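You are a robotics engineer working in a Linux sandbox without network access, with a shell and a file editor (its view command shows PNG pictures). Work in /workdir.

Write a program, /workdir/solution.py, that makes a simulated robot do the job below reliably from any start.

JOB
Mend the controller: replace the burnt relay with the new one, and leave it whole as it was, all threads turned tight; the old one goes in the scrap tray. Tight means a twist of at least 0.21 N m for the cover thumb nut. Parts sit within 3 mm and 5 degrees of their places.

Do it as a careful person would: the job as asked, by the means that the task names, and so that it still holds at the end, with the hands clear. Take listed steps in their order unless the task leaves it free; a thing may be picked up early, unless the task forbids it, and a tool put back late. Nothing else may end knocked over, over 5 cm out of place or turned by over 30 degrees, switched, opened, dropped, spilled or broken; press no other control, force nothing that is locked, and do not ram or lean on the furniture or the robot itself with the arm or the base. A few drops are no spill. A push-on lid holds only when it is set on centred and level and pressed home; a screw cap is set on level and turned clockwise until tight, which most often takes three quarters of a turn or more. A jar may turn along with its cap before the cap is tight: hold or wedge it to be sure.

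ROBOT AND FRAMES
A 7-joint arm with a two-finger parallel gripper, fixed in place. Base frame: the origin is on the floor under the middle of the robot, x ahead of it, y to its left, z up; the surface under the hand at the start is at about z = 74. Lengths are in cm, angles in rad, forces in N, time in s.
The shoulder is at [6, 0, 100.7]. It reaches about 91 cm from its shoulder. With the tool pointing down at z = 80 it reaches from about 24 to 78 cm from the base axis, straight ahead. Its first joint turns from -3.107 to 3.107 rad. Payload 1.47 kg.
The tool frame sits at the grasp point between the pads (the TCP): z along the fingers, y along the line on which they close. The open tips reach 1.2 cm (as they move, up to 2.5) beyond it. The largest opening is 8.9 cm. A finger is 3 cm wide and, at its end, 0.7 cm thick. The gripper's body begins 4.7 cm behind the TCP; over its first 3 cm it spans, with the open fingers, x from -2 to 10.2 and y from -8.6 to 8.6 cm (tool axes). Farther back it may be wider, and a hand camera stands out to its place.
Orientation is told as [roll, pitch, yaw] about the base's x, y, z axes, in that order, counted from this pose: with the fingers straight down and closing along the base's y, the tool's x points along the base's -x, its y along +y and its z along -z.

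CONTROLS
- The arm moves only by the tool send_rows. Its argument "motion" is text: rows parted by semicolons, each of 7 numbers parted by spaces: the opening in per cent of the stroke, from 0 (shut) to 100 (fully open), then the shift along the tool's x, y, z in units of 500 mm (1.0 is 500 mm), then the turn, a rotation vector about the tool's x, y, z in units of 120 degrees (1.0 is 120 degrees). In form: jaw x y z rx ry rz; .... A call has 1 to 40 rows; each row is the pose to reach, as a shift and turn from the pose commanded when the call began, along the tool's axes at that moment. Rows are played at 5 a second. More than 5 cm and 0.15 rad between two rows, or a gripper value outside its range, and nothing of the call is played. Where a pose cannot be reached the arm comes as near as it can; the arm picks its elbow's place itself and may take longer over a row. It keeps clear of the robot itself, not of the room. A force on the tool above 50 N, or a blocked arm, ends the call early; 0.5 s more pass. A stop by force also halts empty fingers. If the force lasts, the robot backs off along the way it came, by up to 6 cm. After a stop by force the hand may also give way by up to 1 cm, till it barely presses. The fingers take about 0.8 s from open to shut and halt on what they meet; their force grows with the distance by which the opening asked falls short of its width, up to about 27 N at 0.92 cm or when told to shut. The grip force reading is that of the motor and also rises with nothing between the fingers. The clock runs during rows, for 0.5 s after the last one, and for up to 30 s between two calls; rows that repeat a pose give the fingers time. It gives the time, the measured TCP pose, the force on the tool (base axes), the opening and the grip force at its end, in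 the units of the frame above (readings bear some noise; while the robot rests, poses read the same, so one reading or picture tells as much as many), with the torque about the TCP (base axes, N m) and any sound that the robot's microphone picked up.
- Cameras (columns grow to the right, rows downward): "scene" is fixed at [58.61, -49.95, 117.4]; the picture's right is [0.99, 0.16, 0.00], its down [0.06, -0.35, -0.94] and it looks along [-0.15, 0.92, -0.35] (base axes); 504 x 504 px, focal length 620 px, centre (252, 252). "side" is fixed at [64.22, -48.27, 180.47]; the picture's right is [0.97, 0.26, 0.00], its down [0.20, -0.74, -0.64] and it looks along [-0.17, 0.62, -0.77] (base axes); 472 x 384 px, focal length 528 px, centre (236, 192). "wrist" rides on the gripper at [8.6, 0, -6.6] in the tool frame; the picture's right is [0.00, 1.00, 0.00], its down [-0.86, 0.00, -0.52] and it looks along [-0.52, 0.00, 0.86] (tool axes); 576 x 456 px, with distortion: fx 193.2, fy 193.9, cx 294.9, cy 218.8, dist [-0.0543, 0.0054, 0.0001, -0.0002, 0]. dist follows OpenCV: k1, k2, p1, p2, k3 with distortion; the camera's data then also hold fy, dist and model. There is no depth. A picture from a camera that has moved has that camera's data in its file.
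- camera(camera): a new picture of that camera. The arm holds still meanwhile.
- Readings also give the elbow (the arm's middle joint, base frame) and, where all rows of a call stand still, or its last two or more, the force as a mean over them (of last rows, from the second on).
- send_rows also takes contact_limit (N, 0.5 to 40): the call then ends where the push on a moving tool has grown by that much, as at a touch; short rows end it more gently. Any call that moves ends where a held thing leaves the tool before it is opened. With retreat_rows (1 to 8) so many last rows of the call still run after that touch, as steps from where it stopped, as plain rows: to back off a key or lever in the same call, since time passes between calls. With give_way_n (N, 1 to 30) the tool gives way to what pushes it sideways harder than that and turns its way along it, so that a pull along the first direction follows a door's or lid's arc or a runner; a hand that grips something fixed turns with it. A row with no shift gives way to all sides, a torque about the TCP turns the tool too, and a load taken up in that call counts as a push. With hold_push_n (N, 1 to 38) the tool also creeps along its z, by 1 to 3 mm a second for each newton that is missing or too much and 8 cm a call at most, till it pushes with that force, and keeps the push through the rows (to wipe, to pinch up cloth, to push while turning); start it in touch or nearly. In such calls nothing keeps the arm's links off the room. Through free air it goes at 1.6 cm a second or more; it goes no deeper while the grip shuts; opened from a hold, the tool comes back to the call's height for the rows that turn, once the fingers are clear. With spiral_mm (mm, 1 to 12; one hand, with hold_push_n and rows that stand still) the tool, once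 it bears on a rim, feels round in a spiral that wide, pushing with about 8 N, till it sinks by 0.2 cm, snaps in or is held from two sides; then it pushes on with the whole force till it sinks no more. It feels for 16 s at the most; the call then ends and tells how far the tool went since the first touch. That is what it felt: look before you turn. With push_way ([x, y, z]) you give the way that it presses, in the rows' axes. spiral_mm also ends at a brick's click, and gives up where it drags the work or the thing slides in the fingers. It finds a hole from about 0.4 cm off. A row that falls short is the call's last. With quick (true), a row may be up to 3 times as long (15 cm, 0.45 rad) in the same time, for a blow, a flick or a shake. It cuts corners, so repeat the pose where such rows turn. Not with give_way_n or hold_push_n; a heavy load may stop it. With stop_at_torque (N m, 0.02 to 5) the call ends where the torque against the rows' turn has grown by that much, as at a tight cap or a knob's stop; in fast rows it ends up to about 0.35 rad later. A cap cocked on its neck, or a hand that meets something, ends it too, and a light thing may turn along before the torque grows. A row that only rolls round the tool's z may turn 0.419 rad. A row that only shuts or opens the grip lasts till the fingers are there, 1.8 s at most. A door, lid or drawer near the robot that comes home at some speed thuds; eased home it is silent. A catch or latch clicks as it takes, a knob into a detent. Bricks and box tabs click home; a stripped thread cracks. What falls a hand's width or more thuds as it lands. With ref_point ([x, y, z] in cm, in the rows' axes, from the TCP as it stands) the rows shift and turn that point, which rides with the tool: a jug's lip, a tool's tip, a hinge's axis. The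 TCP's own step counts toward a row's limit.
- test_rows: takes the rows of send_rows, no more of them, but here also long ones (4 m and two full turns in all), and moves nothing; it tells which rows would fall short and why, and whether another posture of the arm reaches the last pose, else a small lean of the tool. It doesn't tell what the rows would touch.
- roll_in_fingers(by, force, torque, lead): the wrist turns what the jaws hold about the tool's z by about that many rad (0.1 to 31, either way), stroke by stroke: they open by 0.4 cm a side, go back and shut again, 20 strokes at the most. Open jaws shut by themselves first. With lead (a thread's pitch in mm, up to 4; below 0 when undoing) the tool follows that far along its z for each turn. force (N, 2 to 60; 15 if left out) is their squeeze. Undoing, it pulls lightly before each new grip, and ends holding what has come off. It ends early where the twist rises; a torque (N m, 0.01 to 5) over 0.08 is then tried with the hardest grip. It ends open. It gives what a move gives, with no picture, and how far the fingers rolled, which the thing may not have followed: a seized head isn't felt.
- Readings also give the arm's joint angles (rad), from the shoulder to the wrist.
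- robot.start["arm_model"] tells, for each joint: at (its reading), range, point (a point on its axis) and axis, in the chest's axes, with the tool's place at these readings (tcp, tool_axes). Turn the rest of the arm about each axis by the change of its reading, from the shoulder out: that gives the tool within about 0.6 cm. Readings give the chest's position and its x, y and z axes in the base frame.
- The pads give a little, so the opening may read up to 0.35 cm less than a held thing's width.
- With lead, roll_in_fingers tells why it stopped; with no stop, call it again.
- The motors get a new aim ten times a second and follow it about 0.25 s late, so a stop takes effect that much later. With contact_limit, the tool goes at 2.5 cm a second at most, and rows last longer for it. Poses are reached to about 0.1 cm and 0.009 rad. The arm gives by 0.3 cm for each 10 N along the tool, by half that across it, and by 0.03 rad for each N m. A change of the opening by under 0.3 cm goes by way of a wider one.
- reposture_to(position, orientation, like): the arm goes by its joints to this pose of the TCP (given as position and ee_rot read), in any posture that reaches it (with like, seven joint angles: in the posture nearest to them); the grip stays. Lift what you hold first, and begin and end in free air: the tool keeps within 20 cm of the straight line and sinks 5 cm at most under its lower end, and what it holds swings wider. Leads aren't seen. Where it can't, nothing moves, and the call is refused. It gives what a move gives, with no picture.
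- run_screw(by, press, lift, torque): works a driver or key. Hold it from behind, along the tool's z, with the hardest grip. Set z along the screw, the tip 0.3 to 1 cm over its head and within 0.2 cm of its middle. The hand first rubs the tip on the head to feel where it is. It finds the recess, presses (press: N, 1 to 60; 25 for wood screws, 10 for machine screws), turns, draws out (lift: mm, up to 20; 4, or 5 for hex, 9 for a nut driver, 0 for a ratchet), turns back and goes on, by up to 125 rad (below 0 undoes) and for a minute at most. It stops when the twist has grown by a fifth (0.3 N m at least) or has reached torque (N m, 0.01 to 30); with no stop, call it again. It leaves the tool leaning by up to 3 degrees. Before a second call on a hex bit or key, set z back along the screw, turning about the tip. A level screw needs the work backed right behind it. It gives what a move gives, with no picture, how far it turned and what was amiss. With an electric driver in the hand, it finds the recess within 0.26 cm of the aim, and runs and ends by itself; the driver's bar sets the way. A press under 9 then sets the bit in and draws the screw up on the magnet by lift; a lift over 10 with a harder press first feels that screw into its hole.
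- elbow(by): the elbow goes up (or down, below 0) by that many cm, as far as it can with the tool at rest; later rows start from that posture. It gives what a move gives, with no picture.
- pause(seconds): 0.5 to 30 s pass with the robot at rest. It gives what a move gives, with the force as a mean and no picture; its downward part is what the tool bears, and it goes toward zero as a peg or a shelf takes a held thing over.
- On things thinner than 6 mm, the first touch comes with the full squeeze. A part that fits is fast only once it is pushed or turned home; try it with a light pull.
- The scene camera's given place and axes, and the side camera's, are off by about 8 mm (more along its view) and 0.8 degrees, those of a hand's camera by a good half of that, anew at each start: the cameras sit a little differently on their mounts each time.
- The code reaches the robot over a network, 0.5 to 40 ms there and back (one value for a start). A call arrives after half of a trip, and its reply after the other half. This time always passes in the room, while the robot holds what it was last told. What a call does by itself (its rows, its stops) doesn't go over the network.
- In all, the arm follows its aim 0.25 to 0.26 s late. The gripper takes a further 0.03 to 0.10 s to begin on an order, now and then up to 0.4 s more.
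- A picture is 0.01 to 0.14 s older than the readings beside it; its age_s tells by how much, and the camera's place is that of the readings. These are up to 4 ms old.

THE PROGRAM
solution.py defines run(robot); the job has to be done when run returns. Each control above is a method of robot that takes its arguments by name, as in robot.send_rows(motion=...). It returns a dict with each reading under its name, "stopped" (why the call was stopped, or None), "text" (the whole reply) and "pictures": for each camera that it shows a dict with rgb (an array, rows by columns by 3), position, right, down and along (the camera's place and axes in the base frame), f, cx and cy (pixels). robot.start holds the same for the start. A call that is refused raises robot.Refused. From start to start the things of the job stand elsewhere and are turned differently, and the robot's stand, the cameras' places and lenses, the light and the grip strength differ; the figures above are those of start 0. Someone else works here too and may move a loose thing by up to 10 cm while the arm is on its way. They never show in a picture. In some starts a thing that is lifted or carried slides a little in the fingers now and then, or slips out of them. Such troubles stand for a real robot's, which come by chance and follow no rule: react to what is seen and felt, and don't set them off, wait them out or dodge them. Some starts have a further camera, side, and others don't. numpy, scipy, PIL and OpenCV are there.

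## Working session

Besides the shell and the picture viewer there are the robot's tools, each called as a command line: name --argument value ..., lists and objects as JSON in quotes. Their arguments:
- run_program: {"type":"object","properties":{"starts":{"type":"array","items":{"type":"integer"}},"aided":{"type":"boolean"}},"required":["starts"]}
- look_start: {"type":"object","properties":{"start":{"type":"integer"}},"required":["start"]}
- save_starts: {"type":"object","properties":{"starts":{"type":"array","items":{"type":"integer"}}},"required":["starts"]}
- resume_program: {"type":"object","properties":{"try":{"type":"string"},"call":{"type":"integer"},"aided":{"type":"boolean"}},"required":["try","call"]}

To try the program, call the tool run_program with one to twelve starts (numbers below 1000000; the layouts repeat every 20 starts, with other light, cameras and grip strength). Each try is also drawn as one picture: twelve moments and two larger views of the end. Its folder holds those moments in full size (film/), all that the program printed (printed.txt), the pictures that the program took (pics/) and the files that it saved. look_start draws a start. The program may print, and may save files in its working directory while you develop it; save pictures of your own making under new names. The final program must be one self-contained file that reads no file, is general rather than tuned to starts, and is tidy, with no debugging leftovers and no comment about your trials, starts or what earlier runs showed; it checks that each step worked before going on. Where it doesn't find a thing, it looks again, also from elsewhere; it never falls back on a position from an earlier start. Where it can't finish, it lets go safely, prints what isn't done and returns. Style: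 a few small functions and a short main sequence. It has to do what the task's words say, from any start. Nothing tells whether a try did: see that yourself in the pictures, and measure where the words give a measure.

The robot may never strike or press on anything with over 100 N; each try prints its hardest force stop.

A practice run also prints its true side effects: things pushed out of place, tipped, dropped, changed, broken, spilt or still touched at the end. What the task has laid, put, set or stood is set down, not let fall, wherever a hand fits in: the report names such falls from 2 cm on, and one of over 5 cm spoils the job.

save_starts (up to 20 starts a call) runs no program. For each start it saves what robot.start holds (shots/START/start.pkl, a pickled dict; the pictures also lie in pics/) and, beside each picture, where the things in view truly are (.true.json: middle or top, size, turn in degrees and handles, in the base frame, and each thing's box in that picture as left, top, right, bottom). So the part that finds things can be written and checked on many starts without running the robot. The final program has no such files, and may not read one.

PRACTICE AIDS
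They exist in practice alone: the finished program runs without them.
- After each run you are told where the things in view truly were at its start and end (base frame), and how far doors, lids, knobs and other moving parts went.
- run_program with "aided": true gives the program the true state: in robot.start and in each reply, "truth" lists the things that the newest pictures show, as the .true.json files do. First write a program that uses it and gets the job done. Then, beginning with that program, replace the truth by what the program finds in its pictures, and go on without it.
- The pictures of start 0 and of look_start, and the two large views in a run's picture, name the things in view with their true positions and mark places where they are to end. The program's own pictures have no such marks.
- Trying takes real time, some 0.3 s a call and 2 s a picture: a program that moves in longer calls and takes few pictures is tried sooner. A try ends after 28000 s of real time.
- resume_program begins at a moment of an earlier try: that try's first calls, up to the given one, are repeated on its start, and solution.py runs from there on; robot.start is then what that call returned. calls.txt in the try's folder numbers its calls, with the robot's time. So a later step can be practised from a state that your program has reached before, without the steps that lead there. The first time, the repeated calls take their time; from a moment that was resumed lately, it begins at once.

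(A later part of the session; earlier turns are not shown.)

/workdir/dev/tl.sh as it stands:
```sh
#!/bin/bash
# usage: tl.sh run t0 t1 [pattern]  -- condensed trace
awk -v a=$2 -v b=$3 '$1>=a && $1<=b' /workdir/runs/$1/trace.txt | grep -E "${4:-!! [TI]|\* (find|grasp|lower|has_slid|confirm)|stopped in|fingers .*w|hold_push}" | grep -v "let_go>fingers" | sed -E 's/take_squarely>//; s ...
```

run_program --starts '[200,201,202,203,204,205,206,207,208,209,210,211]' --aided true

```text
start 200: the program ran to its end; ended at 1067 s after 572 calls; force stops 0; side effects: none; picture: runs/030_start200/film.png
truly, at the start (base frame, cm): controller cover middle [44.3, 38.9, 82.7], turned -45.0 degrees; relay middle [68.5, 7.8, 76.5], turned 57.0 degrees; cover thumb nut middle [36.6, 46.5, 82.4], turned -45.0 degrees; cover thumb nut middle [51.9, 31.3, 82.4], turned -45.0 degrees; scrap tray top [66.2, 25.5, 74.4], turned -45.0 degrees
truly, at the end (base frame, cm): keeper bar middle [12.0, 52.1, 74.4], turned -45.0 degrees; controller cover middle [22.9, 60.1, 75.3], turned -44.0 degrees; relay middle [39.9, 43.3, 77.8], turned -45.0 degrees; relay middle [43.4, 47.2, 77.2], turned 77.0 degrees; relay middle [48.7, 34.5, 77.8], turned -45.0 degrees; cover thumb nut middle [26.7, 36.6, 74.7], turned -120.0 degrees; cover thumb nut middle [32.1, 31.1, 74.7], turned -18.0 degrees; burnt relay middle [66.3, 25.5, 76.9], turned 0.0 degrees; scrap tray top [66.2, 25.5, 74.4], turned -45.0 degrees; kiln controller middle [44.3, 38.9, 78.2], turned -45.0 degrees; leaflet middle [56.8, 59.6, 87.3], turned -41.0 degrees; scrap tray middle [66.2, 25.5, 75.5], turned -45.0 degrees; spares holder middle [54.9, 16.3, 75.1], turned -45.0 degrees
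FAILED aimed [] 1067
Not done: aim; aim; plug in the new relay
sim 1067.4 wall 1160 pics 100 {'the fingers missed the new relay': 8, 'the fingers have no room round the new r': 6}

start 201: the program ran to its end; ended at 1040 s after 583 calls; force stops 0; side effects: none; picture: runs/030_start201/film.png
truly, at the start (base frame, cm): controller cover middle [40.7, 35.4, 82.7], turned -45.0 degrees; relay middle [60.5, 4.7, 76.5], turned -7.0 degrees; cover thumb nut middle [33.1, 43.0, 82.4], turned -45.0 degrees; cover thumb nut middle [48.4, 27.7, 82.4], turned -45.0 degrees; scrap tray top [62.6, 21.9, 74.4], turned -45.0 degrees; kiln controller middle [40.7, 35.4, 78.2], turned -45.0 degrees
truly, at the end (base frame, cm): keeper bar middle [8.5, 48.5, 74.4], turned -45.0 degrees; controller cover middle [19.5, 56.5, 75.3], turned -45.0 degrees; relay middle [36.3, 39.7, 77.8], turned -45.0 degrees; relay middle [40.8, 35.3, 77.8], turned -45.0 degrees; relay middle [45.1, 31.0, 77.8], turned -45.0 degrees; cover thumb nut middle [23.1, 33.2, 74.7], turned 12.0 degrees; cover thumb nut middle [28.8, 27.6, 74.7], turned -67.0 degrees; burnt relay middle [62.6, 22.0, 76.9], turned 0.0 degrees; scrap tray top [62.7, 21.9, 74.4], turned -45.0 degrees; kiln controller middle [40.7, 35.4, 78.2], turned -45.0 degrees; leaflet middle [62.7, 47.9, 87.3], turned -41.0 degrees; spares holder middle [51.3, 12.7, 75.1], turned -45.0 degrees; scrap tray middle [62.7, 21.9, 75.5], turned -45.0 degrees
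The controller is mended.
sim 1040.5 wall 1136 pics 105 {'the fingers have no room round the new r': 3, 'it slipped out of the fingers': 1, 'the new relay has swung round in the fin': 3}

start 202: the program ran to its end; ended at 793 s after 471 calls; force stops 0; side effects: none; picture: runs/030_start202/film.png
truly, at the start (base frame, cm): controller cover middle [37.2, 38.9, 82.7], turned -45.0 degrees; relay middle [36.6, 18.9, 76.5], turned 129.0 degrees; cover thumb nut middle [29.6, 46.5, 82.4], turned -45.0 degrees; cover thumb nut middle [44.8, 31.3, 82.4], turned -45.0 degrees; scrap tray top [59.1, 25.5, 74.4], turned -45.0 degrees; spares holder middle [47.8, 16.3, 75.1], turned -45.0 degrees; scrap tray middle [59.1, 25.5, 75.5], turned -45.0 degrees
truly, at the end (base frame, cm): keeper bar middle [4.8, 51.9, 74.4], turned -45.0 degrees; controller cover middle [16.0, 60.2, 75.3], turned -45.0 degrees; relay middle [32.9, 43.2, 77.9], turned -45.0 degrees; relay middle [37.2, 38.9, 77.8], turned -45.0 degrees; relay middle [41.6, 34.5, 77.8], turned -45.0 degrees; cover thumb nut middle [19.5, 36.7, 74.7], turned -172.0 degrees; cover thumb nut middle [25.3, 31.1, 74.7], turned 48.0 degrees; burnt relay middle [59.1, 25.5, 76.9], turned 0.0 degrees; scrap tray top [59.1, 25.5, 74.4], turned -45.0 degrees; kiln controller middle [37.2, 38.9, 78.2], turned -45.0 degrees; leaflet middle [45.7, 65.8, 87.3], turned -41.0 degrees; spares holder middle [47.8, 16.3, 75.1], turned -45.0 degrees; scrap tray middle [59.1, 25.5, 75.5], turned -45.0 degrees
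The controller is mended.
sim 793.3 wall 841 pics 75 {}

start 203: the program ran to its end; ended at 952 s after 580 calls; force stops 0; side effects: none; picture: runs/030_start203/film.png
truly, at the start (base frame, cm): controller cover middle [37.2, 38.9, 82.7], turned -45.0 degrees; relay middle [46.8, 8.6, 76.5], turned 54.0 degrees; cover thumb nut middle [29.6, 46.5, 82.4], turned -45.0 degrees; cover thumb nut middle [44.8, 31.3, 82.4], turned -45.0 degrees; scrap tray top [59.1, 25.5, 74.4], turned -45.0 degrees; spares holder middle [47.8, 16.3, 75.1], turned -45.0 degrees; scrap tray middle [59.1, 25.5, 75.5], turned -45.0 degrees; kiln controller middle [37.2, 38.9, 78.2], turned -45.0 degrees
truly, at the end (base frame, cm): keeper bar middle [4.9, 51.9, 74.4], turned -45.0 degrees; controller cover middle [15.8, 60.3, 75.3], turned -45.0 degrees; relay middle [32.8, 43.3, 77.8], turned -45.0 degrees; relay middle [37.2, 38.9, 77.8], turned -45.0 degrees; relay middle [41.6, 34.5, 77.8], turned -45.0 degrees; cover thumb nut middle [19.6, 36.8, 74.7], turned -120.0 degrees; cover thumb nut middle [25.3, 31.1, 74.7], turned 0.0 degrees; burnt relay middle [59.0, 25.6, 76.9], turned 0.0 degrees; scrap tray top [59.1, 25.5, 74.4], turned -45.0 degrees; kiln controller middle [37.2, 38.9, 78.2], turned -45.0 degrees; leaflet middle [48.9, 59.1, 87.3], turned -53.0 degrees; spares holder middle [47.8, 16.3, 75.1], turned -45.0 degrees; scrap tray middle [59.1, 25.5, 75.5], turned -45.0 degrees
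The controller is mended.
sim 952.5 wall 1055 pics 99 {'the fingers have no room round the new r': 1, 'the new relay has swung round in the fin': 6, 'the new relay has moved': 1}

start 204: the program ran to its end; ended at 839 s after 483 calls; force stops 0; side effects: none; picture: runs/030_start204/film.png
truly, at the start (base frame, cm): controller cover middle [40.7, 42.4, 82.7], turned -45.0 degrees; relay middle [41.7, 19.7, 76.5], turned 162.0 degrees; cover thumb nut middle [33.1, 50.1, 82.4], turned -45.0 degrees; cover thumb nut middle [48.4, 34.8, 82.4], turned -45.0 degrees; scrap tray top [62.6, 29.0, 74.4], turned -45.0 degrees; kiln controller middle [40.7, 42.4, 78.2], turned -45.0 degrees; spares holder middle [51.3, 19.8, 75.1], turned -45.0 degrees; scrap tray middle [62.6, 29.0, 75.5], turned -45.0 degrees; leaflet middle [66.2, 58.1, 87.3], turned -47.0 degrees
truly, at the end (base frame, cm): keeper bar middle [8.5, 55.5, 74.4], turned -45.0 degrees; controller cover middle [19.4, 63.7, 75.3], turned -45.0 degrees; relay middle [36.4, 46.9, 77.8], turned -45.0 degrees; relay middle [40.8, 42.6, 77.8], turned -45.0 degrees; relay middle [45.2, 38.1, 77.8], turned -45.0 degrees; cover thumb nut middle [23.1, 40.4, 74.7], turned -136.0 degrees; cover thumb nut middle [28.7, 34.6, 74.7], turned 3.0 degrees; burnt relay middle [62.7, 28.9, 76.9], turned 1.0 degrees; scrap tray top [62.7, 29.0, 74.4], turned -45.0 degrees; kiln controller middle [40.8, 42.6, 78.2], turned -45.0 degrees; leaflet middle [66.2, 58.1, 87.3], turned -47.0 degrees; spares holder middle [51.3, 19.8, 75.1], turned -45.0 degrees; scrap tray middle [62.7, 29.0, 75.5], turned -45.0 degrees
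The controller is mended.
sim 838.6 wall 984 pics 88 {'the fingers have no room round the new r': 2, 'the fingers missed the new relay': 1, 'the new relay has swung round in the fin': 3}

start 205: the program ran to its end; ended at 695 s after 404 calls; force stops 0; side effects: none; picture: runs/030_start205/film.png
truly, at the start (base frame, cm): controller cover middle [37.2, 38.9, 82.7], turned -45.0 degrees; relay middle [56.3, 8.5, 76.5], turned -8.0 degrees; cover thumb nut middle [29.6, 46.5, 82.4], turned -45.0 degrees; cover thumb nut middle [44.8, 31.3, 82.4], turned -45.0 degrees; scrap tray top [59.1, 25.5, 74.4], turned -45.0 degrees; kiln controller middle [37.2, 38.9, 78.2], turned -45.0 degrees
truly, at the end (base frame, cm): keeper bar middle [4.9, 51.9, 74.4], turned -45.0 degrees; controller cover middle [15.9, 60.2, 75.3], turned -45.0 degrees; relay middle [32.8, 43.3, 77.8], turned -45.0 degrees; relay middle [37.2, 38.9, 77.8], turned 135.0 degrees; relay middle [41.6, 34.5, 77.8], turned -45.0 degrees; cover thumb nut middle [19.5, 36.8, 74.7], turned -27.0 degrees; cover thumb nut middle [25.1, 31.1, 74.7], turned 58.0 degrees; burnt relay middle [59.2, 25.4, 76.9], turned 0.0 degrees; scrap tray top [59.1, 25.5, 74.4], turned -45.0 degrees; kiln controller middle [37.2, 38.9, 78.2], turned -45.0 degrees; leaflet middle [60.0, 48.3, 87.3], turned -46.0 degrees; spares holder middle [47.8, 16.3, 75.1], turned -45.0 degrees; scrap tray middle [59.1, 25.5, 75.5], turned -45.0 degrees
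The controller is mended.
sim 695.0 wall 762 pics 70 {}

start 206: the program ran to its end; ended at 818 s after 491 calls; force stops 0; side effects: none; picture: runs/030_start206/film.png
truly, at the start (base frame, cm): controller cover middle [44.3, 46.0, 82.7], turned -45.0 degrees; relay middle [64.2, 21.2, 76.5], turned -70.0 degrees; cover thumb nut middle [36.6, 53.6, 82.4], turned -45.0 degrees; cover thumb nut middle [51.9, 38.3, 82.4], turned -45.0 degrees; scrap tray top [66.2, 32.5, 74.4], turned -45.0 degrees
truly, at the end (base frame, cm): keeper bar middle [12.1, 59.1, 74.4], turned -45.0 degrees; controller cover middle [23.0, 67.3, 75.3], turned -45.0 degrees; relay middle [39.9, 50.3, 77.8], turned -45.0 degrees; relay middle [44.3, 46.0, 77.8], turned 135.0 degrees; relay middle [48.7, 41.6, 77.8], turned -45.0 degrees; cover thumb nut middle [26.5, 43.9, 74.7], turned -156.0 degrees; cover thumb nut middle [32.3, 38.2, 74.7], turned -148.0 degrees; burnt relay middle [66.3, 32.5, 76.9], turned 0.0 degrees; scrap tray top [66.2, 32.5, 74.4], turned -45.0 degrees; kiln controller middle [44.3, 46.0, 78.2], turned -45.0 degrees; leaflet middle [56.3, 68.5, 87.3], turned -57.0 degrees; spares holder middle [54.9, 23.3, 75.1], turned -45.0 degrees; scrap tray middle [66.2, 32.5, 75.5], turned -45.0 degrees
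The controller is mended.
sim 817.9 wall 892 pics 78 {'it slipped out of the fingers': 1}

start 207: the program ran to its end; ended at 937 s after 539 calls; force stops 0; side effects: none; picture: runs/030_start207/film.png
truly, at the start (base frame, cm): controller cover middle [40.7, 35.4, 82.7], turned -45.0 degrees; relay middle [36.2, 20.2, 76.5], turned 132.0 degrees; cover thumb nut middle [33.1, 43.0, 82.4], turned -45.0 degrees; cover thumb nut middle [48.4, 27.7, 82.4], turned -45.0 degrees; scrap tray top [62.6, 21.9, 74.4], turned -45.0 degrees; kiln controller middle [40.7, 35.4, 78.2], turned -45.0 degrees; leaflet middle [48.3, 61.3, 87.3], turned -40.0 degrees; spares holder middle [51.3, 12.7, 75.1], turned -45.0 degrees
truly, at the end (base frame, cm): keeper bar middle [8.6, 48.5, 74.4], turned -45.0 degrees; controller cover middle [19.6, 56.7, 75.3], turned -45.0 degrees; relay middle [36.3, 39.7, 77.8], turned -45.0 degrees; relay middle [40.8, 35.3, 77.8], turned -45.0 degrees; relay middle [45.1, 31.0, 77.8], turned -45.0 degrees; cover thumb nut middle [23.1, 33.3, 74.7], turned 15.0 degrees; cover thumb nut middle [28.8, 27.7, 74.7], turned 43.0 degrees; burnt relay middle [62.7, 22.0, 76.9], turned -90.0 degrees; scrap tray top [62.7, 21.9, 74.4], turned -45.0 degrees; kiln controller middle [40.7, 35.4, 78.2], turned -45.0 degrees; leaflet middle [48.3, 61.3, 87.3], turned -40.0 degrees; spares holder middle [51.3, 12.7, 75.1], turned -45.0 degrees; scrap tray middle [62.7, 21.9, 75.5], turned -45.0 degrees
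The controller is mended.
sim 937.2 wall 1036 pics 95 {'it slipped out of the fingers': 2, 'the fingers have no room round the new r': 1}

start 208: the program ran to its end; ended at 777 s after 451 calls; force stops 0; side effects: none; picture: runs/030_start208/film.png
truly, at the start (base frame, cm): controller cover middle [47.8, 28.3, 82.7], turned -45.0 degrees; relay middle [41.0, 14.0, 76.5], turned -137.0 degrees; cover thumb nut middle [40.2, 35.9, 82.4], turned -45.0 degrees; cover thumb nut middle [55.4, 20.6, 82.4], turned -45.0 degrees; scrap tray top [69.7, 14.8, 74.4], turned -45.0 degrees; kiln controller middle [47.8, 28.3, 78.2], turned -45.0 degrees; leaflet middle [62.3, 51.2, 87.3], turned -47.0 degrees
truly, at the end (base frame, cm): keeper bar middle [15.6, 41.4, 74.4], turned -45.0 degrees; controller cover middle [26.5, 49.6, 75.3], turned -45.0 degrees; relay middle [43.4, 32.7, 77.8], turned -45.0 degrees; relay middle [47.8, 28.3, 77.8], turned 135.0 degrees; relay middle [52.2, 23.9, 77.8], turned -45.0 degrees; cover thumb nut middle [30.2, 26.2, 74.7], turned 16.0 degrees; cover thumb nut middle [35.8, 20.5, 74.7], turned 31.0 degrees; burnt relay middle [69.7, 14.8, 76.9], turned 0.0 degrees; scrap tray top [69.7, 14.9, 74.4], turned -45.0 degrees; kiln controller middle [47.8, 28.3, 78.2], turned -45.0 degrees; leaflet middle [62.3, 51.2, 87.3], turned -47.0 degrees; spares holder middle [58.4, 5.7, 75.1], turned -45.0 degrees; scrap tray middle [69.7, 14.9, 75.5], turned -45.0 degrees
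The controller is mended.
sim 777.4 wall 844 pics 77 {}

start 209: the program ran to its end; ended at 851 s after 495 calls; force stops 0; side effects: none; picture: runs/030_start209/film.png
truly, at the start (base frame, cm): controller cover middle [37.2, 31.8, 82.7], turned -45.0 degrees; relay middle [32.3, 15.4, 76.5], turned 47.0 degrees; cover thumb nut middle [29.6, 39.5, 82.4], turned -45.0 degrees; cover thumb nut middle [44.8, 24.2, 82.4], turned -45.0 degrees; scrap tray top [59.1, 18.4, 74.4], turned -45.0 degrees; kiln controller middle [37.2, 31.8, 78.2], turned -45.0 degrees; leaflet middle [53.0, 48.8, 87.3], turned -44.0 degrees; scrap tray middle [59.1, 18.4, 75.5], turned -45.0 degrees; spares holder middle [47.8, 9.2, 75.1], turned -45.0 degrees
truly, at the end (base frame, cm): keeper bar middle [5.1, 45.1, 74.4], turned -45.0 degrees; controller cover middle [16.0, 53.1, 75.3], turned -45.0 degrees; relay middle [32.8, 36.2, 77.8], turned -45.0 degrees; relay middle [37.2, 31.8, 77.8], turned 135.0 degrees; relay middle [41.6, 27.4, 77.8], turned -45.0 degrees; cover thumb nut middle [19.5, 29.8, 74.7], turned 60.0 degrees; cover thumb nut middle [25.2, 24.1, 74.7], turned -43.0 degrees; burnt relay middle [59.1, 18.3, 76.9], turned -90.0 degrees; scrap tray top [59.1, 18.4, 74.4], turned -45.0 degrees; kiln controller middle [37.2, 31.8, 78.2], turned -45.0 degrees; leaflet middle [53.0, 48.8, 87.3], turned -44.0 degrees; spares holder middle [47.8, 9.2, 75.1], turned -45.0 degrees; scrap tray middle [59.1, 18.4, 75.5], turned -45.0 degrees
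The controller is mended.
sim 850.8 wall 955 pics 89 {'it slipped out of the fingers': 3}

start 210: the program ran to its end; ended at 1142 s after 665 calls; force stops 0; side effects: none; picture: runs/030_start210/film.png
truly, at the start (base frame, cm): controller cover middle [37.2, 38.9, 82.7], turned -45.0 degrees; relay middle [62.6, 13.5, 76.5], turned -92.0 degrees; cover thumb nut middle [29.6, 46.5, 82.4], turned -45.0 degrees; cover thumb nut middle [44.8, 31.3, 82.4], turned -45.0 degrees; scrap tray top [59.1, 25.5, 74.4], turned -45.0 degrees; spares holder middle [47.8, 16.3, 75.1], turned -45.0 degrees; scrap tray middle [59.1, 25.5, 75.5], turned -45.0 degrees; kiln controller middle [37.2, 38.9, 78.2], turned -45.0 degrees
truly, at the end (base frame, cm): keeper bar middle [4.8, 52.0, 74.4], turned -45.0 degrees; controller cover middle [15.8, 60.0, 75.3], turned -45.0 degrees; relay middle [32.8, 43.3, 77.8], turned -45.0 degrees; relay middle [37.2, 38.9, 77.8], turned -45.0 degrees; relay middle [41.6, 34.5, 77.8], turned -45.0 degrees; cover thumb nut middle [19.6, 36.9, 74.7], turned -26.0 degrees; cover thumb nut middle [25.2, 31.1, 74.7], turned 29.0 degrees; burnt relay middle [59.1, 25.4, 76.9], turned 0.0 degrees; scrap tray top [59.1, 25.5, 74.4], turned -45.0 degrees; kiln controller middle [37.2, 38.9, 78.2], turned -45.0 degrees; leaflet middle [52.2, 59.1, 87.3], turned -50.0 degrees; spares holder middle [47.8, 16.3, 75.1], turned -45.0 degrees; scrap tray middle [59.1, 25.5, 75.5], turned -45.0 degrees
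The controller is mended.
sim 1142.5 wall 1206 pics 106 {'the fingers have no room round the new r': 6, 'something is in the way of the new relay': 1}

start 211: the program ran to its end; ended at 795 s after 464 calls; force stops 0; side effects: none; picture: runs/030_start211/film.png
truly, at the start (base frame, cm): controller cover middle [43.8, 1.2, 82.7], turned -90.0 degrees; relay middle [30.1, -30.6, 76.5], turned 180.0 degrees; cover thumb nut middle [43.8, 12.0, 82.4], turned -90.0 degrees; cover thumb nut middle [43.8, -9.6, 82.4], turned -90.0 degrees; scrap tray top [46.7, -21.9, 74.4], turned -110.0 degrees; leaflet middle [68.6, 8.9, 87.3], turned -98.0 degrees; kiln controller middle [43.8, 1.2, 78.2], turned -90.0 degrees
truly, at the end (base frame, cm): keeper bar middle [30.2, 33.3, 74.4], turned -90.0 degrees; controller cover middle [43.8, 31.3, 75.3], turned -90.0 degrees; relay middle [43.8, 7.4, 77.8], turned -90.0 degrees; relay middle [43.8, 1.3, 77.8], turned -90.0 degrees; relay middle [43.8, -5.0, 77.8], turned -90.0 degrees; cover thumb nut middle [29.8, 12.1, 74.7], turned 34.0 degrees; cover thumb nut middle [29.8, 4.1, 74.7], turned 62.0 degrees; burnt relay middle [46.7, -21.9, 76.9], turned 160.0 degrees; scrap tray top [46.7, -21.9, 74.4], turned -110.0 degrees; kiln controller middle [43.8, 1.2, 78.2], turned -90.0 degrees; leaflet middle [68.6, 8.9, 87.3], turned -98.0 degrees; scrap tray middle [46.7, -21.9, 75.5], turned -110.0 degrees; spares holder middle [35.3, -22.3, 75.1], turned -90.0 degrees
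The controller is mended.
sim 795.0 wall 893 pics 77 {'it slipped out of the fingers': 1, 'the fingers have no room round the new r': 1}
```

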